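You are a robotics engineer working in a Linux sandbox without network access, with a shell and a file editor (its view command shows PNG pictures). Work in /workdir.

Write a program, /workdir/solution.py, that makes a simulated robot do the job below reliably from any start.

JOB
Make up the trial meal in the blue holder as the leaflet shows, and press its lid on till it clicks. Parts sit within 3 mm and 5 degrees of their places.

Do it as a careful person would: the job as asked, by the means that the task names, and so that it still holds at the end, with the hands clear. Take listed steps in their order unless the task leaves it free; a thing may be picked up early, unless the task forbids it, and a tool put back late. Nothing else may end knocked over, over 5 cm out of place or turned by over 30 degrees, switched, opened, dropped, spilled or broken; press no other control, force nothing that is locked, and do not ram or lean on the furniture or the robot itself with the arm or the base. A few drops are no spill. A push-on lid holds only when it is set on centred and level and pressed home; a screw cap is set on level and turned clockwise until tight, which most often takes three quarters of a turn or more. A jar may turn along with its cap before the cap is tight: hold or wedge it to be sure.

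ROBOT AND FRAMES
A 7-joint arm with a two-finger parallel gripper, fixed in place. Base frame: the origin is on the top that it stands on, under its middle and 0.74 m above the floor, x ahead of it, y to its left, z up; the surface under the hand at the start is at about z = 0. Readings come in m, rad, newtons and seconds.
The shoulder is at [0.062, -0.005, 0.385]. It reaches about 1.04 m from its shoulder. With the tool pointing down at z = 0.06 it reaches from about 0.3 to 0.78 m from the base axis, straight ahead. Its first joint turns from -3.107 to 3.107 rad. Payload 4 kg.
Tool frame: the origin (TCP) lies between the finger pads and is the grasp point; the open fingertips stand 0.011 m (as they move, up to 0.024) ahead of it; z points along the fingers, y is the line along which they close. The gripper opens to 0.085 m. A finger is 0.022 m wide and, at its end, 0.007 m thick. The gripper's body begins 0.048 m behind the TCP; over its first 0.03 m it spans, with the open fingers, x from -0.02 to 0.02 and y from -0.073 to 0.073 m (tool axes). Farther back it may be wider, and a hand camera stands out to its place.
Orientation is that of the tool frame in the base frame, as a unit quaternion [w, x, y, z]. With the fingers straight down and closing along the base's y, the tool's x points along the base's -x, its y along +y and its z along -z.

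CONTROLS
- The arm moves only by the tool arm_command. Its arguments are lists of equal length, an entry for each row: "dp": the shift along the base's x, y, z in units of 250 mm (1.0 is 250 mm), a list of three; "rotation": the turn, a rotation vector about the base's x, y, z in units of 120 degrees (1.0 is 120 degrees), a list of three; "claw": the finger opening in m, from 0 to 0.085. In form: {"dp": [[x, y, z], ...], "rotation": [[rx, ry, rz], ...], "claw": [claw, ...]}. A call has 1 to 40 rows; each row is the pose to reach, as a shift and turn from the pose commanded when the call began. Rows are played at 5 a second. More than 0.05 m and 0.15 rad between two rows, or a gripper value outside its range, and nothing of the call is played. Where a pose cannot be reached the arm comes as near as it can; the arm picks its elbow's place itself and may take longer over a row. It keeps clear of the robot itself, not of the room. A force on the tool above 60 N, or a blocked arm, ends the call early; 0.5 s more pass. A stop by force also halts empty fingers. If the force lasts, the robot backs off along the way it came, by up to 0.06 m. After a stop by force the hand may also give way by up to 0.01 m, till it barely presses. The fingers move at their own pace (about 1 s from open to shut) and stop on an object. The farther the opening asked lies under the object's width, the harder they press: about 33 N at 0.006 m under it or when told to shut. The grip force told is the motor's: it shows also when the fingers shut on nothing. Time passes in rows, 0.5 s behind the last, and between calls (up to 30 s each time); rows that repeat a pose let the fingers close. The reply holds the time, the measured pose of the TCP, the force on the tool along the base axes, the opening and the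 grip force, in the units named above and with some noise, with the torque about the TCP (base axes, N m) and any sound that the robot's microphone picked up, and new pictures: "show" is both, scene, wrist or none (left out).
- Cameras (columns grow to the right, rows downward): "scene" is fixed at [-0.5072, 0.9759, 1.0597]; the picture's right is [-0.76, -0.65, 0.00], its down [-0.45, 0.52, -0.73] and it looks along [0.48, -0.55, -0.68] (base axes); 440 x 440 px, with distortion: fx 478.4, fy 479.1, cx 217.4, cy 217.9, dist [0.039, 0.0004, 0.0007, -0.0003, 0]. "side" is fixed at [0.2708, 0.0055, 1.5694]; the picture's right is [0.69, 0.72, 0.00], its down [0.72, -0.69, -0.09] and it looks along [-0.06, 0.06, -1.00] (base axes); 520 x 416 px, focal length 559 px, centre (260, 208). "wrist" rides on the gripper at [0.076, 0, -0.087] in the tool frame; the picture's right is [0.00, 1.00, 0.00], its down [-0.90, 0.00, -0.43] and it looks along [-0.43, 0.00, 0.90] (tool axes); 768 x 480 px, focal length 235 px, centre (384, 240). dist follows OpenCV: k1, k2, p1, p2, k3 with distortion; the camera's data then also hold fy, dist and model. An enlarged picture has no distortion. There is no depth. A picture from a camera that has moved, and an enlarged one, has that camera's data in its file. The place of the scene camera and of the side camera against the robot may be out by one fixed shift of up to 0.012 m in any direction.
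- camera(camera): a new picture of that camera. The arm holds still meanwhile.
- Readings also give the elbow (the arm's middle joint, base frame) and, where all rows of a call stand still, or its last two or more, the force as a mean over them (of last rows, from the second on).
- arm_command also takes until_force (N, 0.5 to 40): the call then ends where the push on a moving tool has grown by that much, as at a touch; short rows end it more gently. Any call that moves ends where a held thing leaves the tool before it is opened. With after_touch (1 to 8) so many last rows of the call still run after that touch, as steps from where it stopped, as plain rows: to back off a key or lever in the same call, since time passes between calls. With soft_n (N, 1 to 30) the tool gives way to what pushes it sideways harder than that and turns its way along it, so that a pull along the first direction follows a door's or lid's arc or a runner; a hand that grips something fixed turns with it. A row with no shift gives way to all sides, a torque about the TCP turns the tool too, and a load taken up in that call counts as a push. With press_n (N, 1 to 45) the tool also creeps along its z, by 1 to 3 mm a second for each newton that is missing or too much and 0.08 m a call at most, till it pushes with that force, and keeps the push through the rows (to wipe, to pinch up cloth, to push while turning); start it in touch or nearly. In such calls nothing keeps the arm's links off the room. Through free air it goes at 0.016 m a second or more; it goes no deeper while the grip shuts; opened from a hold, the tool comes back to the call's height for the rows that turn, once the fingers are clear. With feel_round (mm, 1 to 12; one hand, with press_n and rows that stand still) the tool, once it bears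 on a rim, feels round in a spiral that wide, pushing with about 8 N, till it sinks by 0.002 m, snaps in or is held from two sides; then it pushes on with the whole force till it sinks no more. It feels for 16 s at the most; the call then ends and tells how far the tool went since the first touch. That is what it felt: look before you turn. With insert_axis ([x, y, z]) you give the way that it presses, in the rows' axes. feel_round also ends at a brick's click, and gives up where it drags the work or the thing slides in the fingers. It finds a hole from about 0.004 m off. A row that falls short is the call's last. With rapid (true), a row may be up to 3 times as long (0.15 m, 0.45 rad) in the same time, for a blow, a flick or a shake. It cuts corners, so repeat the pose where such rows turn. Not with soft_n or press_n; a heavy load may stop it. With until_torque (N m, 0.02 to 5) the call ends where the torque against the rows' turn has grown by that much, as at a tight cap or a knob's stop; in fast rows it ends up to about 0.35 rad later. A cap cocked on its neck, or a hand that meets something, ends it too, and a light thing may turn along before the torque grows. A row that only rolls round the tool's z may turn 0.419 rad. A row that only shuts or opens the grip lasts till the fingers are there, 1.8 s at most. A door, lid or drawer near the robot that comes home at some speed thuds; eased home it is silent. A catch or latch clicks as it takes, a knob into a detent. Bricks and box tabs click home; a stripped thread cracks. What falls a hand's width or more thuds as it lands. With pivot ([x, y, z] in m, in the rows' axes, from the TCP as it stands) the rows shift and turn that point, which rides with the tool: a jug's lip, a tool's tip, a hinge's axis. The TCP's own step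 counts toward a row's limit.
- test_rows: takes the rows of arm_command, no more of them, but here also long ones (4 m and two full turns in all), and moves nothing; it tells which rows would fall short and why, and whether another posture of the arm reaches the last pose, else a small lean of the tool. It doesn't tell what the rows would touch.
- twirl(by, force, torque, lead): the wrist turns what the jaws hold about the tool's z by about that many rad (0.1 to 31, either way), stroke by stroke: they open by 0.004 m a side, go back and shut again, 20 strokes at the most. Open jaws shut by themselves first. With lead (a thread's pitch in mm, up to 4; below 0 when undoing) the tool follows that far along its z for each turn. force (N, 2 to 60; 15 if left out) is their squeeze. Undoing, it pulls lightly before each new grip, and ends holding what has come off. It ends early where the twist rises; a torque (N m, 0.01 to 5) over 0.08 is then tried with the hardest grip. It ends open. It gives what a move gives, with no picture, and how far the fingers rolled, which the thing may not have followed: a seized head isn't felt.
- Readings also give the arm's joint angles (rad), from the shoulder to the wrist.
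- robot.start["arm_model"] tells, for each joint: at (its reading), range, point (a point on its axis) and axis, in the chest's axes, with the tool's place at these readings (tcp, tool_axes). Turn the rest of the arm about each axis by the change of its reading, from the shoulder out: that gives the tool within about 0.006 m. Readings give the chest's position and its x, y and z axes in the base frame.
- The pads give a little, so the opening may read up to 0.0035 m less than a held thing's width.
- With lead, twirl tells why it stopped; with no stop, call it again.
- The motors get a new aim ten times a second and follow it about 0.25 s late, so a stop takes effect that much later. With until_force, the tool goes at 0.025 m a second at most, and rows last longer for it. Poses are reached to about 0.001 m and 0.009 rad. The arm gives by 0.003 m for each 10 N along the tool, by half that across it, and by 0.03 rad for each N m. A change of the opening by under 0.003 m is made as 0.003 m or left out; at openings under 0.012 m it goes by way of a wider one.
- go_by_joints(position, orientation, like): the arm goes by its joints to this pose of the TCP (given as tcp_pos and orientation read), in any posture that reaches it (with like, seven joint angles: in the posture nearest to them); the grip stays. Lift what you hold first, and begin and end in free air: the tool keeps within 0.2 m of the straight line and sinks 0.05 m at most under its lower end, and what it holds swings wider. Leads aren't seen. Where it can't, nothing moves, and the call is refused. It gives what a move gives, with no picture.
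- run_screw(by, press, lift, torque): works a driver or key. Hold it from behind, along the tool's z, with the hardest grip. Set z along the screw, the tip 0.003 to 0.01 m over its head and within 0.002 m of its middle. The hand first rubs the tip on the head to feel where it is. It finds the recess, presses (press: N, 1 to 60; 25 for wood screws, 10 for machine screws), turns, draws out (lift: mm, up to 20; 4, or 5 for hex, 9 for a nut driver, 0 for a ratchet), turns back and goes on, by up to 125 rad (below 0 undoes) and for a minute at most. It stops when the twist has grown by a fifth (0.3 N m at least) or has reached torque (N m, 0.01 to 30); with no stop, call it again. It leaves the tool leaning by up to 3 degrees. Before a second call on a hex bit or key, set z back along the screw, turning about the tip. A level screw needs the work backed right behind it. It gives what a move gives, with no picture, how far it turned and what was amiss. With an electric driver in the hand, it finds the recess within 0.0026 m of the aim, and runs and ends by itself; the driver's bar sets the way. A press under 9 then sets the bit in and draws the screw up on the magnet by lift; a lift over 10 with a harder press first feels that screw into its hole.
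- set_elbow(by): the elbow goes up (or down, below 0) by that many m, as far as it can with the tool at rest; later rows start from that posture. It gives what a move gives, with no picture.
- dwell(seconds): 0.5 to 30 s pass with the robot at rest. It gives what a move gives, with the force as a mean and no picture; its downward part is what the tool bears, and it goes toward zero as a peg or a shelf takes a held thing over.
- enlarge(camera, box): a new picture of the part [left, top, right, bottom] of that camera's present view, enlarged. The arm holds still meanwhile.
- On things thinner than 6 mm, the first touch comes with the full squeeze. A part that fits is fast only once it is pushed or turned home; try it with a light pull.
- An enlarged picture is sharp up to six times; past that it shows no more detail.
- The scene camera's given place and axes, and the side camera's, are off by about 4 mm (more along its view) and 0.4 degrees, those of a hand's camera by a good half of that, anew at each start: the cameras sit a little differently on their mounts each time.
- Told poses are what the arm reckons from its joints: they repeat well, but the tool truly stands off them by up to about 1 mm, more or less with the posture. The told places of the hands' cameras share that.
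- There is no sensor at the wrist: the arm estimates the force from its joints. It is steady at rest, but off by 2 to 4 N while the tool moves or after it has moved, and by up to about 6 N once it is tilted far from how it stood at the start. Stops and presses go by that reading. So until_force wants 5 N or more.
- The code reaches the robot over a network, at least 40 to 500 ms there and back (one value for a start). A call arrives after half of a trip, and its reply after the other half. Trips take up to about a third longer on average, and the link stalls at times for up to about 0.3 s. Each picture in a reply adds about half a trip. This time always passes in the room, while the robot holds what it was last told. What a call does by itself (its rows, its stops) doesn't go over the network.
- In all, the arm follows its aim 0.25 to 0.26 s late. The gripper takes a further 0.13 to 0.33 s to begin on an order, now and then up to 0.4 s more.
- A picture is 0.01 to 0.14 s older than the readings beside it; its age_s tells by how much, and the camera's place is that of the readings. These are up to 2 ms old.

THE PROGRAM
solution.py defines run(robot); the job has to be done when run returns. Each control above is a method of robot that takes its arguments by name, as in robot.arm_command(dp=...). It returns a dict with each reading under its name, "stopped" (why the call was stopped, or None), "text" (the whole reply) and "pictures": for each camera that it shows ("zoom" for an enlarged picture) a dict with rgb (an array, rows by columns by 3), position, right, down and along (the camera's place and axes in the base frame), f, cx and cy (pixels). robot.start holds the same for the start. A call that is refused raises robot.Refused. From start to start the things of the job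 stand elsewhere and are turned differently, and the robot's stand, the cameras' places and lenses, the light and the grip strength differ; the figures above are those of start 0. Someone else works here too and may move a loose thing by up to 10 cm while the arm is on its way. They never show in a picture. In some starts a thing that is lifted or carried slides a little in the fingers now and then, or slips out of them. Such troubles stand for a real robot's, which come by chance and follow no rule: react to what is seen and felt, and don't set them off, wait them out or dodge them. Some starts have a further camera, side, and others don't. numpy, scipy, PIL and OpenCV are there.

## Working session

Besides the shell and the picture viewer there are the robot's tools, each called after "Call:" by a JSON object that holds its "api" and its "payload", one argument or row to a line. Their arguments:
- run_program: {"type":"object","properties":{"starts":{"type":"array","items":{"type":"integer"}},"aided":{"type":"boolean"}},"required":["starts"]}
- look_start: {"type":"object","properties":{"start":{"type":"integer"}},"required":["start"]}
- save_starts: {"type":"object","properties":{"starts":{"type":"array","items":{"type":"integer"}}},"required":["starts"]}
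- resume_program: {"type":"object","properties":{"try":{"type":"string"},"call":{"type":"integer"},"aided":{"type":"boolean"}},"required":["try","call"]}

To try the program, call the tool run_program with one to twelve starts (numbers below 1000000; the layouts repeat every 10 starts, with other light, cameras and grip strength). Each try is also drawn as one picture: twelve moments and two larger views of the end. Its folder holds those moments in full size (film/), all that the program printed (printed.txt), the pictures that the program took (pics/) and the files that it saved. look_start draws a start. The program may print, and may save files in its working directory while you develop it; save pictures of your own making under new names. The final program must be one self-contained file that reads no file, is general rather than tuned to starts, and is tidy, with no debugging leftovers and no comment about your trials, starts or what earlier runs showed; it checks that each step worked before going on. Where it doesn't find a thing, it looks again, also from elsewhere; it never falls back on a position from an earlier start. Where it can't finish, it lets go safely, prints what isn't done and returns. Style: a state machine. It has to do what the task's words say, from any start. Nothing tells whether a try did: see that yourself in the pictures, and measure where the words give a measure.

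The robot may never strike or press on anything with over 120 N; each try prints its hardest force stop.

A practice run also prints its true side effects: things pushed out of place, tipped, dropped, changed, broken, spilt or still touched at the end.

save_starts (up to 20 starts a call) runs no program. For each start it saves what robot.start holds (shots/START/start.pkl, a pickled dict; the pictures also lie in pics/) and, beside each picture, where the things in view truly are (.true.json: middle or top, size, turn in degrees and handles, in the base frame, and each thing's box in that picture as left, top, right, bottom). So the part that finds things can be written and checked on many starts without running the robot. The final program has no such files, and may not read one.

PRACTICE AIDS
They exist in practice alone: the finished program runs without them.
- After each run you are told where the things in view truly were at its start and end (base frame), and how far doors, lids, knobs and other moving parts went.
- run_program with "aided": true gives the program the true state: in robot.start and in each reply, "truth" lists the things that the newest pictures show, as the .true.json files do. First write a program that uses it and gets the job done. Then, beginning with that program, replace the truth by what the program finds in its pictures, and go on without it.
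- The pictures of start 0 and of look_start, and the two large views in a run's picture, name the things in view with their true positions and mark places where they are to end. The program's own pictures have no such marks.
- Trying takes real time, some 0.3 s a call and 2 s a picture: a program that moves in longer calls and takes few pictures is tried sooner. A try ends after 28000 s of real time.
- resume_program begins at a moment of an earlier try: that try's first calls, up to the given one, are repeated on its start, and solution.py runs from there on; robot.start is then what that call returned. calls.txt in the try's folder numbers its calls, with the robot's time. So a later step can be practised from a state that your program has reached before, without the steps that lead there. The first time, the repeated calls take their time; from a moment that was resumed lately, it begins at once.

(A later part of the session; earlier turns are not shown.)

View /workdir/v/a.png

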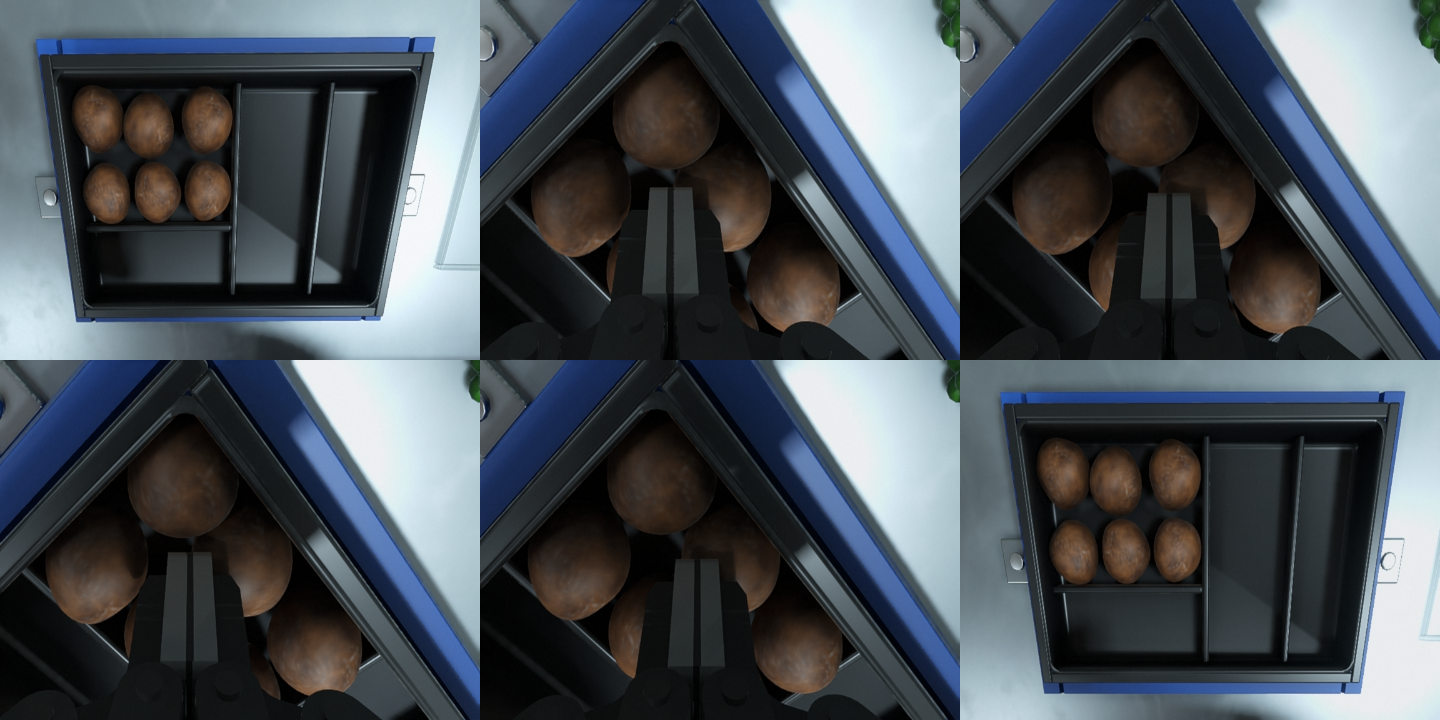

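```bash
cd /workdir; wc -l src/*.py; cat src/1_head.py src/2_things.py
```

```text
   89 src/1_head.py
  124 src/2_things.py
  220 src/3_vision.py
  300 src/4_find.py
  248 src/5_motion.py
  283 src/6_plan.py
  534 src/7_job.py
 1798 total
"""Make up the trial meal in the blue holder and press its lid on.

All lengths are in metres.  A pose of the hand is [x, y, z, heading, lean]: the heading points
from the fingers to the hand camera, and a positive lean tips the wrist that way.  A flat thing
has a place [x, y, z, yaw]; the tray's own axes are u (to the right, facing the leaflet) and v
(towards the leaflet).
"""
import itertools
from collections import Counter
from contextlib import suppress
from dataclasses import dataclass, field, replace
from functools import lru_cache

import cv2
import numpy as np
from scipy import ndimage
from scipy.optimize import linear_sum_assignment
from scipy.spatial.transform import Rotation

UP = np.array([0.0, 0.0, 1.0])


# ---------------------------------------------------------------------------------- geometry

def wrap(angle):
    return (angle + np.pi) % (2 * np.pi) - np.pi


def turn(angle):
    return Rotation.from_rotvec(angle * UP).as_matrix()


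def put(points, place):
    """Points given in a thing's own axes, in the base frame."""
    return np.asarray(points) @ turn(place[3]).T + place[:3]


def local(points, place):
    """Points given in the base frame, in a thing's own axes."""
    return (np.asarray(points) - place[:3]) @ turn(place[3])


def raised(poses, by):
    """Poses or places, so much higher."""
    return poses + np.multiply.outer(by, np.eye(np.shape(poses)[-1])[2])


def corners(*layers):
    """Corners of level rectangles, each given as (half length, half width, height)."""
    return np.array([(i * a, j * b, z) for a, b, z in layers
                     for i, j in ((-1, -1), (1, -1), (1, 1), (-1, 1))])


def rings(*layers, count=32):
    """Points on level circles, each given as (radius, height)."""
    angles = np.arange(count) * 2 * np.pi / count
    return np.array([(r * np.cos(a), r * np.sin(a), z) for r, z in layers for a in angles])


def around(centre, half):
    """Corners of a flat box round a point."""
    return corners((half, half, -0.012), (half, half, 0.012)) + centre


def apart(a, b):
    """Distance as seen from above."""
    return np.linalg.norm(np.asarray(a)[..., :2] - np.asarray(b)[..., :2], axis=-1)


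class Solid:
    """An obstacle: a box, blown up sideways by a radius and then all round by a skin."""

    def __init__(self, centre, half, axes=np.eye(3), radius=0.0, skin=0.0):
        self.centre, self.half, self.axes = np.array(centre), half, axes
        self.radius, self.skin = radius, skin
        self.top = centre[2] + np.abs(axes[2]) @ half + skin + radius * (axes[2, 2] < 1)

    @classmethod
    def block(cls, place, u, v, top, margin=0.0):
        """The block that spans the ranges u and v of a thing's axes, up to a height in it."""
        half = (np.ptp(u) / 2, np.ptp(v) / 2, top + margin)
        return cls(put((np.mean(u), np.mean(v), 0), place), half, turn(place[3]), margin)

    def distance(self, points):
        x, y, z = np.moveaxis(np.abs((points - self.centre) @ self.axes) - self.half, -1, 0)
        flat = np.hypot(x.clip(0), y.clip(0)) + np.maximum(x, y).clip(None, 0) - self.radius
        return np.hypot(flat.clip(0), z.clip(0)) + np.maximum(flat, z).clip(None, 0) - self.skin


# ------------------------------------------------------------------------ the things of the job

HOLDER = corners((0.118, 0.074, 0.0), (0.118, 0.074, 0.0207))
HOLDER_FLOOR, HOLDER_TOP = 0.008, 0.023
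TRAY = corners((0.101, 0.057, 0.0), (0.107, 0.063, 0.0365), (0.107, 0.063, 0.038))
TRAY_FLOOR, TRAY_RIM, DIVIDER_TOP = 0.004, 0.038, 0.0205
TRAY_INSIDE = (0.099, 0.055)
DIVIDERS = [((0.001, 0.005), (-0.055, 0.055)), ((0.057, 0.061), (-0.055, 0.055)),
            ((-0.099, 0.001), (-0.017, -0.013))]
LID = corners((0.1105, 0.0665, 0.0), (0.1105, 0.0665, 0.008))
LID_RIM = corners((0.1098, 0.0658, 0.004))      # the middle of the band that its skirt shows as
LID_HANDLE, LID_PLATE, LID_TOP = (0.045, 0.011), 0.009, 0.025
LID_SEAT = 0.031            # height of a closed lid's lower edge over the tray's foot
LEAFLET_WIDTH, LEAFLET_LENGTH, LEAFLET_LEAN = 0.42, 0.30, np.radians(30)
WORK_AREA = (0.64, 0.48)    # how far from the holder, along u and v, parts are looked for
MAT_TOP = 0.01


@dataclass(eq=False)
class Flat:
    """The tray or the lid, as the camera sees it and the fingers take it."""
    name: str
    body: np.ndarray
    signal: str         # the picture signal in which its edges show
    rough: float        # how unevenly they do
    width: float        # of the part that the fingers shut on
    grips: list         # points of that part for the fingertips, each with a heading


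FLAT_TRAY = Flat("tray", TRAY, "dark", 0.0005, 0.004,       # taken by a divider
                 [(0.003, 0.003, 0.009, side * np.pi / 2) for side in (1, -1)])
FLAT_LID = Flat("lid", LID_RIM, "line", 0.0008, 0.022,      # taken by its handle
                [(0.007, 0, 0.0125, 0), (-0.007, 0, 0.0125, np.pi)])


@dataclass(eq=False)
class Food:
    name: str
    signal: str         # the picture signal in which it stands out
    body: np.ndarray    # points on its surface, about the middle of its foot
    squeeze: float      # the opening to ask for: it holds, and leaves no dent
    bites: tuple        # how far under its top the fingertips may take it, the surest first
    bounce: float       # how much a fall speaks against a way to put it down, for each metre
    slots: list         # its places (u, v) in the tray, in an order that leaves the fingers room

    @property
    def radius(self):
        return self.body[:, 0].max()

    @property
    def height(self):
        return self.body[:, 2].max()


SPHERE = rings(*[(0.015 * np.sin(a), 0.015 - 0.015 * np.cos(a))
                 for a in np.linspace(0, np.pi, 13)], count=24)
PELLET = rings((0.015, 0.0), (0.014, 0.0175), (0.0125, 0.019))
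DISC = rings((0.0235, 0.0), (0.0235, 0.022), (0.022, 0.024))
LUMP = rings((0.013, 0.0), (0.0155, 0.003), (0.0155, 0.019), (0.013, 0.022))
COLUMNS = (-0.0823, -0.0157, -0.049)
MEATBALL = Food("meatball", "red", SPHERE, 0.0248, (0.020, 0.017, 0.014), 2000,
                [(u, v) for v in (0.004, 0.038) for u in COLUMNS])
GRAVY = Food("gravy pellet", "red", PELLET, 0.0246, (0.010, 0.0085, 0.007), 900,
             [(u, -0.036) for u in COLUMNS])
RICE = Food("rice portion", "grain", DISC, 0.0426, (0.011, 0.009, 0.007), 900,
            [(0.031, -0.0272), (0.031, 0.0272)])
PEAS = Food("pea portion", "green", LUMP, 0.0287, (0.011, 0.0095, 0.008), 900,
            [(0.080, -0.0363), (0.080, 0.0363), (0.080, 0.0)])
RECIPE = (MEATBALL, GRAVY, RICE, PEAS)      # in the leaflet's order


@dataclass(eq=False)
class Piece:
    """One portion of food where it was last seen."""
    food: Food
    foot: np.ndarray
    score: float = 1.0          # how plainly it showed
    tilt: tuple = (0.0, 0.0)    # rotation vector about the base's x and y
    sure: bool = False          # whether its shape has told which food it is
    failures: int = 0           # how often it could not be taken

    @property
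    def middle(self):
        return self.foot + UP * self.food.height / 2

    def may_be(self, food):
        return self.food is food or self.food.signal == food.signal and not self.sure

    def solid(self):
        radius, half = self.food.radius, self.food.height / 2
        if self.food is MEATBALL:
            return Solid(self.foot, (0, 0, half), skin=radius + 0.0015)
        return Solid(self.middle, (0, 0, half), radius=radius, skin=0.0015)


def walls(place, inside, outside, top, margin):
    (a, b), (c, d) = inside, outside
    spans = [((-c, -a), (-d, d)), ((a, c), (-d, d)), ((-c, c), (-d, -b)), ((-c, c), (b, d))]
    return [Solid.block(place, u, v, top, margin) for u, v in spans]


def holder_solids(place):
    return walls(place, (0.103, 0.059), HOLDER[:, :2].max(0), HOLDER_TOP, 0.002)


def tray_solids(place):
    return (walls(place, TRAY_INSIDE, TRAY[:, :2].max(0), TRAY_RIM, 0.002)
            + [Solid.block(place, u, v, DIVIDER_TOP, 0.002) for u, v in DIVIDERS]
            + [Solid(place[:3], (*TRAY_INSIDE, TRAY_FLOOR + 0.001), turn(place[3]))])


def lid_solids(place):
    return [Solid(place[:3], (*LID[:, :2].max(0), LID_PLATE + 0.001), turn(place[3]), 0.002),
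            Solid(place[:3], (*LID_HANDLE, LID_TOP + 0.002), turn(place[3]), 0.003)]


def leaflet_solids(place):
    axes = turn(place[3]) @ Rotation.from_rotvec([-LEAFLET_LEAN, 0, 0]).as_matrix()
    side = LEAFLET_WIDTH / 2
    board = Solid(place[:3] + axes @ [0, 0.003, LEAFLET_LENGTH / 2],
                  (side, 0.003, LEAFLET_LENGTH / 2 + 0.012), axes, 0.012)
    return [board, Solid.block(place, (-side, side), (0.0, 0.17), 0.006, 0.005)]
```

```bash
cd /workdir; cat src/5_motion.py src/6_plan.py
```

```text
# ------------------------------------------------------------------------------------- motion

SHOULDER = np.array([0.06, 0.0, 0.385])
UPPER_ARM, FOREARM, HAND_LENGTH = 0.4208, 0.3143, 0.3095
OPEN = 0.085
STAND = corners((0.11, 0.17, 0.07), (0.11, 0.17, 0.10)) + [0.01, 0.04, 0]
ROBOT = [Solid((0.01, 0.04, 0.085), (0.11, 0.17, 0.021), radius=0.006),     # plate of the stand
         Solid((0.01, 0.0, 0.0), (0, 0, 0.07), radius=0.115),               # its pedestal
         Solid((0.06, 0.0, 0.2), (0, 0, 0.25), radius=0.07),                # the arm's foot
         Solid((-0.045, 0.175, 0.5), (0, 0, 0.4), radius=0.045)]            # the mast


class Trouble(Exception):
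    """A step did not go as it should."""


def tip(width):
    """How far the fingertips stand ahead of the TCP at this opening."""
    return np.sqrt(0.05715 ** 2 - (width / 2 - 0.006) ** 2) - 0.03315


def hand_balls(width):
    """Balls (x, y, z, radius) in tool axes that stand for the hand at this opening."""
    pad, end = width / 2, tip(width)
    finger = [(x, pad + y, end - z, 0.0) for x in np.linspace(-0.011, 0.011, 7)
              for y, z in ((0, 0), (0.0065, 0), (0.0132, 0.010), (0.0132, 0.020))]
    side = finger + [(0, pad + 0.008, end - 0.028, 0.012), (0, pad + 0.020, end - 0.046, 0.016),
                     (0, pad / 2 + 0.036, -0.052, 0.020), (0, 0.050, -0.076, 0.022),
                     (0, 0.018, -0.068, 0.022), (0.045, 0.022, -0.157, 0.038)]
    middle = [(0, 0, -0.112, 0.042), (-0.030, 0, -0.102, 0.030), (0.082, 0, -0.092, 0.021),
              (0.066, 0, -0.120, 0.028), (0, 0, -0.17, 0.05), (0, 0, -0.23, 0.05),
              (0, 0, -0.30, 0.058)]
    return np.array(side + [(x, -y, z, r) for x, y, z, r in side] + middle)


def hand_axes(poses):
    """The tool's axes, as columns, at these poses."""
    heading, lean = np.asarray(poses)[..., 3], np.asarray(poses)[..., 4]
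    ch, sh, cl, sl = np.cos(heading), np.sin(heading), np.cos(lean), np.sin(lean)
    rows = ((ch * cl, sh, -ch * sl), (sh * cl, -ch, -sh * sl), (-sl, 0 * sl, -cl))
    return np.stack([np.stack(row, -1) for row in rows], -2)


def polar(poses):
    """Poses as bearing and distance from the arm's axis, height, roll against the bearing, lean."""
    x, y, z, heading, lean = np.moveaxis(np.asarray(poses), -1, 0)
    bearing = np.arctan2(y, x - SHOULDER[0])
    return np.stack([bearing, np.hypot(y, x - SHOULDER[0]), z, wrap(heading - bearing), lean], -1)


def unpolar(states):
    bearing, distance, z, roll, lean = np.moveaxis(np.asarray(states), -1, 0)
    return np.stack([SHOULDER[0] + distance * np.cos(bearing), distance * np.sin(bearing), z,
                     bearing + roll, lean], -1)


def poses_with(tool_point, targets, headings, leans):
    """All poses, for the given headings and leans, that bring a tool point to a target."""
    targets = np.reshape(targets, (-1, 3))
    which, heading, lean = (a.ravel() for a in np.meshgrid(range(len(targets)), headings, leans))
    poses = np.c_[targets[which], heading, lean]
    poses[:, :3] -= hand_axes(poses) @ tool_point
    return poses


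def posture(poses):
    """Joint angles for these poses with the elbow upright (rough, where the hand leans aside)."""
    fingers = hand_axes(poses)[..., 2]
    x, y, z = np.moveaxis(poses[..., :3] - HAND_LENGTH * fingers - SHOULDER, -1, 0)
    bearing, span = np.arctan2(y, x), np.sqrt(x * x + y * y + z * z)
    elbow = np.arccos(((span ** 2 - UPPER_ARM ** 2 - FOREARM ** 2)
                       / (2 * UPPER_ARM * FOREARM)).clip(-1, 1))
    shoulder = np.arccos(z / span) - np.arctan2(FOREARM * np.sin(elbow),
                                                UPPER_ARM + FOREARM * np.cos(elbow))
    outward = fingers[..., 0] * np.cos(bearing) + fingers[..., 1] * np.sin(bearing)
    wrist = np.pi / 2 + np.arctan2(-fingers[..., 2], outward) - shoulder - elbow
    zero, roll = 0 * bearing, wrap(poses[..., 3] - bearing)
    return np.stack([bearing, shoulder, zero, elbow, zero, wrist, roll], -1)


def reachable(poses, spare=0.0):
    """Whether the arm gets to these poses, with so many radians to spare at its joints."""
    _, _, _, elbow, _, wrist, roll = np.moveaxis(posture(poses), -1, 0)
    return ((elbow > 0.22 + 2 * spare) & (elbow < 2.51 - spare) & (np.abs(wrist) < 2.0 - spare)
            & (np.maximum(np.abs(roll), np.abs(polar(poses)[..., 3])) < 2.8 - spare))


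def liftable(poses, by):
    """Whether the arm gets to these poses, and straight up from them by so much."""
    return reachable(poses, 0.015) & reachable(raised(poses, by), 0.015)


def clearance(poses, balls, solids):
    """Least distance of the balls, riding with the tool, from the table and the solids."""
    points = poses[..., None, :3] + balls[:, :3] @ np.swapaxes(hand_axes(poses), -1, -2)
    gaps = points[..., 2] - balls[:, 3]
    lowest = gaps.reshape(-1, len(balls)).min(0, initial=np.inf)
    for solid in solids:
        low = lowest < solid.top + 0.02
        gaps[..., low] = np.minimum(gaps[..., low],
                                    solid.distance(points[..., low, :]) - balls[low, 3])
    return gaps.min(-1)


def rows_through(stations, step=0.036):
    """Poses a row apart along polar stations, with a gentle start and stop."""
    stations = np.array(stations)
    legs = np.diff(stations, axis=0)
    sweep = legs[:, 0] * np.maximum(stations[1:, 1], stations[:-1, 1])
    shifts = np.linalg.norm([sweep, legs[:, 1], legs[:, 2]], axis=0) / step
    turns = np.maximum(np.hypot(legs[:, 0] + legs[:, 3], legs[:, 4]), np.abs(legs[:, 0])) / 0.125
    marks = np.r_[0, np.cumsum(np.maximum(shifts, turns) + 1e-6)]
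    count = np.arange(1, np.ceil(marks[-1]) + 3)
    pace = np.minimum(np.minimum(count, count[::-1]) / 3 + 0.1, 1).cumsum()
    return unpolar(np.array([np.interp(pace / pace[-1] * marks[-1], marks, column)
                             for column in stations.T]).T)


def route(start, goal, balls, solids):
    """Rows of the shortest way found from start to goal that keeps the balls off the solids."""
    a, b = polar(start), polar(goal)
    needed = min(0.004, clearance(np.array([start, goal]), balls, solids).min() - 0.001)
    ways = [[a, b]] + [[a, a + swing, b + swing, b]
                       for swing in np.outer([-0.25, -0.12, 0.12, 0.25], np.eye(5)[0])]
    for distance, rise in itertools.product((None, 0.3, 0.38, 0.48), (0, 0.05, 0.12, 0.22, 0.32)):
        def via(state, roll=None):
            return np.array([state[0], distance or state[1], max(state[2], min(a[2], b[2]) + rise),
                             state[3] if roll is None else roll, state[4]])

        ways += [[a, via(a), b], [a, via(b), b], [a, via((a + b) / 2), b], [a, via(a), via(b), b],
                 [a, via(a, b[3]), b], [a, via(b, a[3]), b], [a, via(a), via(b, a[3]), via(b), b],
                 [a, via(a), via(a, b[3]), via(b), b]]
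    for way in sorted(ways, key=lambda way: len(rows_through(way, 0.02))
                      + 60 * max(state[2] for state in way) + len(way)):
        rows = rows_through(way, 0.015)
        if (reachable(rows) | ~reachable(start)).all() \
                and clearance(rows, balls, solids).min() >= needed:
            return rows_through(way)
    return None


class Arm:
    """Plays poses as rows, and keeps track of the pose that is commanded."""

    def __init__(self, robot):
        self.robot, self.claw, self.reading = robot, OPEN, robot.start
        self.clicked = False    # whether the latest rows were heard to make something click
        self.take_measured()

    def take_measured(self):
        self.at, self.axes = self.tcp, rotation_of(self.reading)

    @property
    def tcp(self):
        return np.array(self.reading["tcp_pos"])

    @property
    def pose(self):
        heading = np.arctan2(self.axes[0, 1], -self.axes[1, 1])
        return np.r_[self.at, heading, np.arcsin(-self.axes[2, 0])]

    @property
    def measured(self):
        return np.r_[self.tcp, self.pose[3:]]

    @property
    def opening(self):
        return self.reading["gripper_width"]

    @property
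    def holds(self):
        return self.reading["grip_force"] > 1.0 and self.opening > 0.002

    def play(self, poses, **options):
        """Play the poses; returns why the robot stopped early, or None."""
        poses, self.clicked = np.array(poses), False
        while len(poses):
            axes = hand_axes(poses[:40])
            turns = Rotation.from_matrix(axes @ self.axes.T).as_rotvec()
            count = np.r_[np.linalg.norm(turns, axis=1) > 2.8, True].argmax()
            self.reading = self.robot.arm_command(
                dp=((poses[:count, :3] - self.at) / 0.25).tolist(),
                rotation=(turns[:count] / np.radians(120)).tolist(),
                claw=[float(self.claw)] * count, **options)
            self.at, self.axes, poses = poses[count - 1, :3], axes[count - 1], poses[count:]
            heard = str(self.reading.get("heard"))
            self.clicked |= "snap" in heard or "click" in heard
            if self.reading["stopped"] or "out of reach" in self.reading["text"]:
                self.take_measured()
                return self.reading["stopped"] or "out of reach"
        return None

    def follow(self, rows, exact=False):
        """Play rows through free air, and make sure that the hand has got to the last."""
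        goal = rows[-1]
        for _ in range(3):
            stopped = self.play(list(rows) + [goal])
            if stopped:
                raise Trouble(stopped)
            turned = Rotation.from_matrix(rotation_of(self.reading) @ self.axes.T).magnitude()
            miss = max(np.linalg.norm(self.tcp - self.at), turned / 15)
            if miss < (0.0006 if exact else 0.002):
                return
            self.play([goal])
            self.take_measured()
            rows = self.line(goal)
        if miss > 0.003:
            raise Trouble("the hand does not get to its pose")

    def line(self, goal, step=0.02):
        return rows_through([polar(self.pose), polar(goal)], step)

    def rise(self, by):
        self.follow(self.line(raised(self.pose, by)))

    def touch(self, goal, force=6.0, step=0.005):
        """Go to the goal slowly; returns whether the hand met something on the way."""
        start = self.pose
        count = int(np.linalg.norm(goal[:3] - start[:3]) / step) + 1
        change = np.r_[goal[:3] - start[:3], wrap(goal[3:] - start[3:])]
        stopped = self.play([start + change * k / count for k in range(1, count + 1)],
                            until_force=force)
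        if stopped and "left the tool" in stopped:
            raise Trouble(stopped)
        return bool(stopped)

    def grip(self, width):
        """Drive the fingers to this opening; returns the one at which they come to rest."""
        self.claw = width
        for _ in range(3):
            stopped = self.play([self.pose] * 3)
            if not stopped and (self.holds or abs(self.opening - width) < 0.002):
                break
        return self.opening

    def straighten(self):
        """Bring the elbow back upright, with the hand where it is."""
        pose = self.pose
        quaternion = np.roll(Rotation.from_matrix(hand_axes(pose)).as_quat(), 1)
        try:
            self.reading = self.robot.go_by_joints(position=pose[:3].tolist(),
                                                   orientation=quaternion.tolist(),
                                                   like=posture(pose).tolist())
        except self.robot.Refused:
            return
        self.take_measured()


# -------------------------------------------------------------------------------------- plans

HEADINGS = np.radians(np.arange(0, 360, 15))
LEANS = np.radians([0, 4, 8, 12, 16, 20, 25, -6, -12, -18, -24])
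FEW_LEANS = np.radians([0, 12, -12, 25, -24])
STEEP_LEANS = np.radians([32, -32, 40, -40, 48, -48])       # for what is out of reach otherwise
DROPS = np.r_[np.arange(0.0005, 0.016, 0.001), np.arange(0.017, 0.04, 0.003)]
LET_GO = 0.0035     # how much wider than a piece the fingers open to let it go
PUSH_COST = 11.0    # what speaks against putting a piece down beside its slot and pushing it there
# Ways to push, as opening, tool point, heading against the push, and lean: with the pad of one
# open finger, or with the edge of the shut fingers.
PUSHERS = ([(width, (0, side * width / 2, tip(width)), -side * np.pi / 2, lean)
            for lean in FEW_LEANS for width in (OPEN, 0.070) for side in (1, -1)]
           + [(0.0, (side * 0.011, 0, tip(0.0)), (side < 0) * np.pi, lean)
              for lean in FEW_LEANS for side in (1, -1) if side * lean <= 0])
# How far beside and above a ball's middle the shut fingertips are when they touch it.
BALL_TOUCHES = ((0.0196, 0.007), (0.0174, 0.010), (0.0154, 0.0115), (0.0135, 0.0122))
DOUBTFUL = 0.027    # a piece that scored less may not be there


@dataclass
class Load:
    """What the hand holds."""
    body: np.ndarray    # its points in its own axes
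    foot: np.ndarray    # the origin of these, in tool axes
    yaw: float = 0.0    # against the hand's heading
    lean: float = 0.0   # of the hand, at which it is level

    @classmethod
    def taken(cls, body, place, pose):
        return cls(body, (place[:3] - pose[:3]) @ hand_axes(pose), place[3] - pose[3], pose[4])

    def slid(self, by):
        return replace(self, foot=self.foot + [by, 0, 0])

    def points(self):
        """Its points in tool axes."""
        return self.body @ turn(self.yaw).T @ hand_axes([0, 0, 0, 0, self.lean]) + self.foot

    def balls(self):
        points = self.points()
        if len(points) < 16:
            points = np.concatenate([a + np.outer([0, 0.25, 0.5, 0.75], b - a)
                                     for a, b in zip(points, np.roll(points, 1, 0))])
        return np.pad(points[::len(points) // 49 + 1], ((0, 0), (0, 1)))

    def pose_for(self, place):
        """The hand's pose at which it stands level at this place."""
        return poses_with(self.foot, place[:3], [place[3] - self.yaw], [self.lean])[0]


def camera_pixels(poses, points):
    """Where the points show in the hand camera's whole picture at these poses."""
    ahead = ((points - poses[..., None, :3]) @ hand_axes(poses) - CAMERA_AT) @ CAMERA_AXES.T
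    return CAMERA_SIZE / 2 + CAMERA_FOCAL * ahead[..., :2] / ahead[..., 2:].clip(1e-3)


def strain(poses):
    """What speaks against poses for the arm's sake."""
    return 0.6 * np.abs(polar(poses)[..., 3]) + 2 * ~reachable(poses, 0.1)


@dataclass
class Scene:
    """What is known of the table, and the poses that can be chosen on it."""
    holder: np.ndarray = None
    leaflet: np.ndarray = None
    tray: np.ndarray = None
    lid: np.ndarray = None
    table: Plan = None
    mats: list = field(default_factory=list)
    loose: list = field(default_factory=list)       # pieces on the table
    inside: list = field(default_factory=list)      # pieces in the seated tray

    def solids(self, but=None):
        solids = ROBOT + self.mats + [piece.solid() for piece in self.loose + self.inside
                                      if piece is not but and piece.score > DOUBTFUL]
        for place, solids_of in ((self.holder, holder_solids), (self.leaflet, leaflet_solids),
                                 (self.tray, tray_solids), (self.lid, lid_solids)):
            if place is not None and place is not but:
                solids = solids + solids_of(place)
        return solids

    def near(self, point, but=None):
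        return [solid for solid in self.solids(but)
                if solid.distance(point + np.outer([0, 0.15], UP)).min() < 0.15]

    def blinds(self):
        """What hides parts of the table from above."""
        foot = rings((0.07, 0.1), (0.07, 0.3), count=8) + SHOULDER * [1, 1, 0]
        return [STAND, foot, leaflet_face(self.leaflet, 0.006)]

    def in_holder(self, piece):
        return (np.abs(local(piece.foot, self.holder)[:2]) < HOLDER[:, :2].max(0) - 0.005).all()

    def filling(self, food):
        """Each slot of a food, with the piece in the tray that belongs there or None."""
        frame = np.r_[(self.tray[:3] + raised(self.holder, HOLDER_FLOOR)[:3]) / 2, self.tray[3]]
        slots = put(np.c_[food.slots, [TRAY_FLOOR] * len(food.slots)], frame)
        pieces = [piece for piece in self.inside if piece.food is food]
        costs = [apart(slots, piece.foot).clip(0, 0.005) + 1e-5 * np.arange(len(slots))
                 for piece in pieces]
        pairs = zip(*linear_sum_assignment(np.reshape(costs, (-1, len(slots)))))
        owners = {k: pieces[i] for i, k in pairs}
        return [(slot, owners.get(k)) for k, slot in enumerate(slots)]

    def has_room(self, piece, feet, overlap):
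        """Whether a piece would be clear of all else on these feet, but for so much overlap."""
        girth = rings((piece.food.radius - overlap, piece.food.height / 2), count=16)
        points = np.reshape(feet, (-1, 1, 3)) + girth
        return all(solid.distance(points).min() > 0 for solid in self.near(piece.foot, piece))

    def lies_flat(self, piece):
        """Whether a piece in the tray stands on its floor, and not on another or on a divider."""
        return piece.score > 0.45 and self.has_room(piece, piece.foot, 0.006)

    def free_spot(self, radius, but=None):
        """A bare place on the table, in easy reach, for a thing of this radius."""
        plan = self.table
        room = cv2.distanceTransform(plain_table(plan).astype(np.uint8), cv2.DIST_L2, 5) * plan.cell
        spots = plan.points[::4, ::4][room[::4, ::4] > radius + 0.005] * [1, 1, 0]
        spots = spots[(np.abs(apart(spots, SHOULDER) - 0.43) < 0.15)
                      & (apart(spots, self.holder) > 0.13)]
        if len(spots) == 0:
            raise Trouble("there is no free spot on the table")
        gaps = np.min([solid.distance(spots + UP * 0.008) for solid in self.solids(but)], axis=0)
        return spots[(apart(spots, self.holder) - 20 * gaps.clip(None, radius + 0.035)).argmin()]

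    def viewpoints(self, points, eye, now, balls):
        """Poses that have the points in the camera's sight, those with it nearest to eye first."""
        shifts = np.r_[[0 * UP], rings((0.03, 0), (0.07, 0), (0.13, 0), count=8)]
        eyes = eye + shifts + np.multiply.outer([0, 0.04, 0.09, 0.16], UP)[:, None]
        poses = poses_with(CAMERA_AT, eyes, HEADINGS[::2], LEANS)
        poses = poses[reachable(poses, 0.08)]
        pixels = camera_pixels(poses, points)
        poses = poses[((pixels > 6) & (pixels < (CAMERA_SIZE[0] - 6, FINGER_ROW))).all((1, 2))]
        eyes = poses[:, :3] + hand_axes(poses) @ CAMERA_AT
        rolls = polar(poses)[:, 3]
        cost = (30 * np.linalg.norm((eyes - eye) * [1, 1, 0.5], axis=1) + np.abs(poses[:, 4])
                + 0.4 * np.abs(rolls) + 0.3 * np.abs(rolls - polar(now)[3])
                + 2 * (0.25 - posture(poses)[:, 1]).clip(0))
        solids, screens = self.solids(), ROBOT + leaflet_solids(self.leaflet)[:1]
        for k in np.argsort(cost)[:400]:
            sight = np.linspace(points.mean(0), eyes[k], 12)[2:]
            if min(screen.distance(sight).min() for screen in screens) > 0.012 \
                    and clearance(poses[k], balls, solids) > 0.015:
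                yield poses[k]

    def release(self, piece, load, spot, drops=DROPS):
        """The best pose at which to let a piece go over a spot, and what speaks against it."""
        feet = spot + np.outer(drops - load.body[:, 2].min(), UP)
        poses = poses_with(load.foot, feet, self.holder[3] + HEADINGS, [load.lean])
        poses = poses[liftable(poses, 0.04)]
        if len(poses) == 0:
            return None, np.inf
        room = clearance(poses, hand_balls(2 * piece.food.radius + LET_GO), self.near(spot, piece))
        cost = (piece.food.bounce * (poses[:, 2] - poses[:, 2].min()) + strain(poses)
                + 300 * (0.003 - room).clip(0) + np.where(room > 0, 0, np.inf))
        return poses[cost.argmin()], cost.min()

    def push(self, piece, slot):
        """How to push a piece to its slot: poses to begin, end and leave at, opening; or None."""
        food, gap = piece.food, slot - piece.foot
        solids, best, least = self.near(piece.foot, piece), None, 600 * apart(slot, piece.foot) + 2
        for swerve in np.radians([0, 3, -3, 7, -7, 13, -13, 22, -22, 33, -33]):
            bearing = np.arctan2(gap[1], gap[0]) + swerve
            ahead, aside = turn(bearing).T[:2]
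            way, miss = np.linspace(0, gap @ ahead, 6)[:, None] * ahead, 1000 * abs(gap @ aside)
            if miss > least or not self.has_room(piece, piece.foot + way[1:], 0.004):
                continue
            way[0] = -0.002 * ahead
            flank = piece.foot - food.radius * ahead + UP * food.height
            pads = np.array([flank + shift * aside - UP * bite
                             for shift in (0, 0.003, -0.003) for bite in food.bites])
            for width, point, heading, lean in PUSHERS:
                paths = poses_with(point, pads, [bearing + heading], [lean])
                paths = paths[:, None] + np.pad(way, ((0, 0), (0, 2)))
                if miss + abs(lean) > least or not liftable(paths, 0.045).all():
                    continue
                room = clearance(paths, hand_balls(width), solids).min(1)
                cost = (miss + abs(lean) + 0.1 * strain(paths).max(1) + 0.05 * np.arange(len(pads))
                        + 100 * (0.002 - room).clip(0) + np.where(room > 0, 0, np.inf))
                if cost.min() < least:
                    first, last = paths[cost.argmin(), [0, -1]]
                    away = last - np.r_[0.0015 * ahead, 0, 0]
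                    best, least = (first, last, away, width), cost.min()
        return best

    def touch_up(self, piece, slot):
        """The same for the tips of the shut fingers, which need no room beside the piece.

        A flat top is dragged along under them; a ball is pushed high on its side.
        """
        gap = (slot - piece.foot) * [1, 1, 0]
        bearing, start = np.arctan2(gap[1], gap[0]), 0 * gap
        if piece.food is MEATBALL:
            start = -0.0017 * turn(bearing)[:, 0]
            headings = bearing + np.radians([0, 15, -15, 30, -30])
            poses = [poses_with((0, side * beside, tip(0.0) + above), piece.middle,
                                headings + side * np.pi / 2, LEANS)
                     for side in (1, -1) for beside, above in BALL_TOUCHES]
        else:
            poses = [poses_with((FINGERTIPS[0] * np.sign(lean), 0, tip(0.0) - 0.0013),
                                piece.foot + UP * piece.food.height, HEADINGS, [lean])
                     for lean in LEANS]
        paths = np.concatenate(poses)[:, None] + np.pad([start, gap], ((0, 0), (0, 2)))
        paths = paths[liftable(paths, 0.045).all(1)]
        if len(paths) == 0 or not self.has_room(piece, np.linspace(piece.foot, slot, 5)[1:], 0.005):
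            return None
        room = clearance(paths, hand_balls(0.0), self.near(piece.foot, piece)).min(1)
        cost = (3 * np.abs(paths[:, 0, 4]) + np.abs(np.cos(paths[:, 0, 3] - bearing)) * start.any()
                + 0.2 * strain(paths).max(1) + 100 * paths[:, 0, 2] * start.any()
                + 300 * (0.002 - room).clip(0))
        first, last = paths[cost.argmin()]
        return (first, last, last, 0.0) if room[cost.argmin()] > -0.0015 else None

    def shove(self, piece, slot):
        """The better of the two ways to shift a piece to its slot, or None."""
        if piece.food is not MEATBALL and apart(piece.foot, slot) < 0.008:
            return self.touch_up(piece, slot) or self.push(piece, slot)
        return self.push(piece, slot) or self.touch_up(piece, slot)

    def landing(self, piece, slot):
        """Where to let a piece go: over its slot, or beside it if it can be pushed from there."""
        food = piece.food
        scene = replace(self, inside=[other for other in self.inside if other is not piece])
        tips = UP * (food.height - food.bites[-1])
        loads = [Load.taken(food.body, np.zeros(4), grasp)
                 for grasp in poses_with((0, 0, tip(2 * food.radius)), tips, [0], FEW_LEANS)]

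        def against(spot, drops):
            return min(scene.release(piece, load, spot, drops)[1] + 4 * abs(load.lean)
                       for load in loads)

        best, least = slot, against(slot, DROPS)
        for offset, quarter in itertools.product(np.arange(0.008, 0.027, 0.003), range(4)):
            spot = put((offset, 0, 0), np.r_[slot, self.tray[3] + quarter * np.pi / 2])
            if PUSH_COST < least and scene.has_room(Piece(food, spot), spot, 0.0025):
                cost = PUSH_COST + 100 * offset + against(spot, DROPS[:4])
                if cost < least and scene.push(Piece(food, spot), slot):
                    best, least = spot, cost
        return best

    def grasp(self, piece, spot, now, leans):
        """The best way to take a piece that is to be let go over the spot: pose and opening."""
        food, width, best, least = piece.food, 2 * piece.food.radius, None, np.inf
        solids, headings = self.near(piece.foot, piece), self.holder[3] + HEADINGS
        if np.any(piece.tilt):      # the pads must come to its round side
            sideways = np.add.outer([-np.pi / 2, np.pi / 2], [-0.2, 0, 0.2]).ravel()
            headings = np.arctan2(*piece.tilt[::-1]) + sideways
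        for lean, bite in itertools.product(leans, food.bites):
            own = 4 * abs(lean) + 400 * (food.bites[0] - bite)
            tips = piece.foot + UP * (food.height - bite)
            grasps = poses_with((0, 0, tip(width)), tips, headings, [lean])
            grasps = grasps[liftable(grasps, 0.06)]
            if len(grasps) == 0 or own > least:
                continue
            load = Load.taken(food.body, np.r_[piece.foot, 0], grasps[0])
            own += self.release(piece, load, spot)[1]
            effort = strain(grasps) + 0.3 * np.abs(polar(grasps)[:, 3] - polar(now)[3])
            above = clearance(raised(grasps, 0.055), hand_balls(width + 0.016), solids)
            for play in (0.016, 0.007):
                room = clearance(grasps, np.r_[hand_balls(width), hand_balls(width + play)], solids)
                room = np.minimum(room, above)
                cost = (min(own, 200) + effort + 2 * (play < 0.01) + 200 * (0.005 - room).clip(0)
                        + np.where(room > 0, 0, np.inf))
                if cost.min() < least:
                    best, least = (grasps[cost.argmin()], width + play), cost.min()
        return best

    def grasp_flat(self, flat, place, goals):
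        """The best pose at which to take the tray or the lid, for one of the goals, or None."""
        solids, balls = self.solids(place), hand_balls(flat.width + 0.02)
        best, least = None, np.inf
        for (*point, heading), lean, goal in itertools.product(flat.grips, LEANS, goals):
            grasp = poses_with((0, 0, tip(flat.width)), put(point, place),
                               [place[3] + heading], [lean])[0]
            poses = np.array([grasp, Load.taken(flat.body, place, grasp).pose_for(goal)])
            cost = 2 * strain(poses).sum() + 4 * abs(lean)
            if cost < least and liftable(poses, 0.06).all() \
                    and clearance(np.r_[poses, raised(poses, 0.055)], balls, solids).min() > 0:
                best, least = grasp, cost
        return best
```

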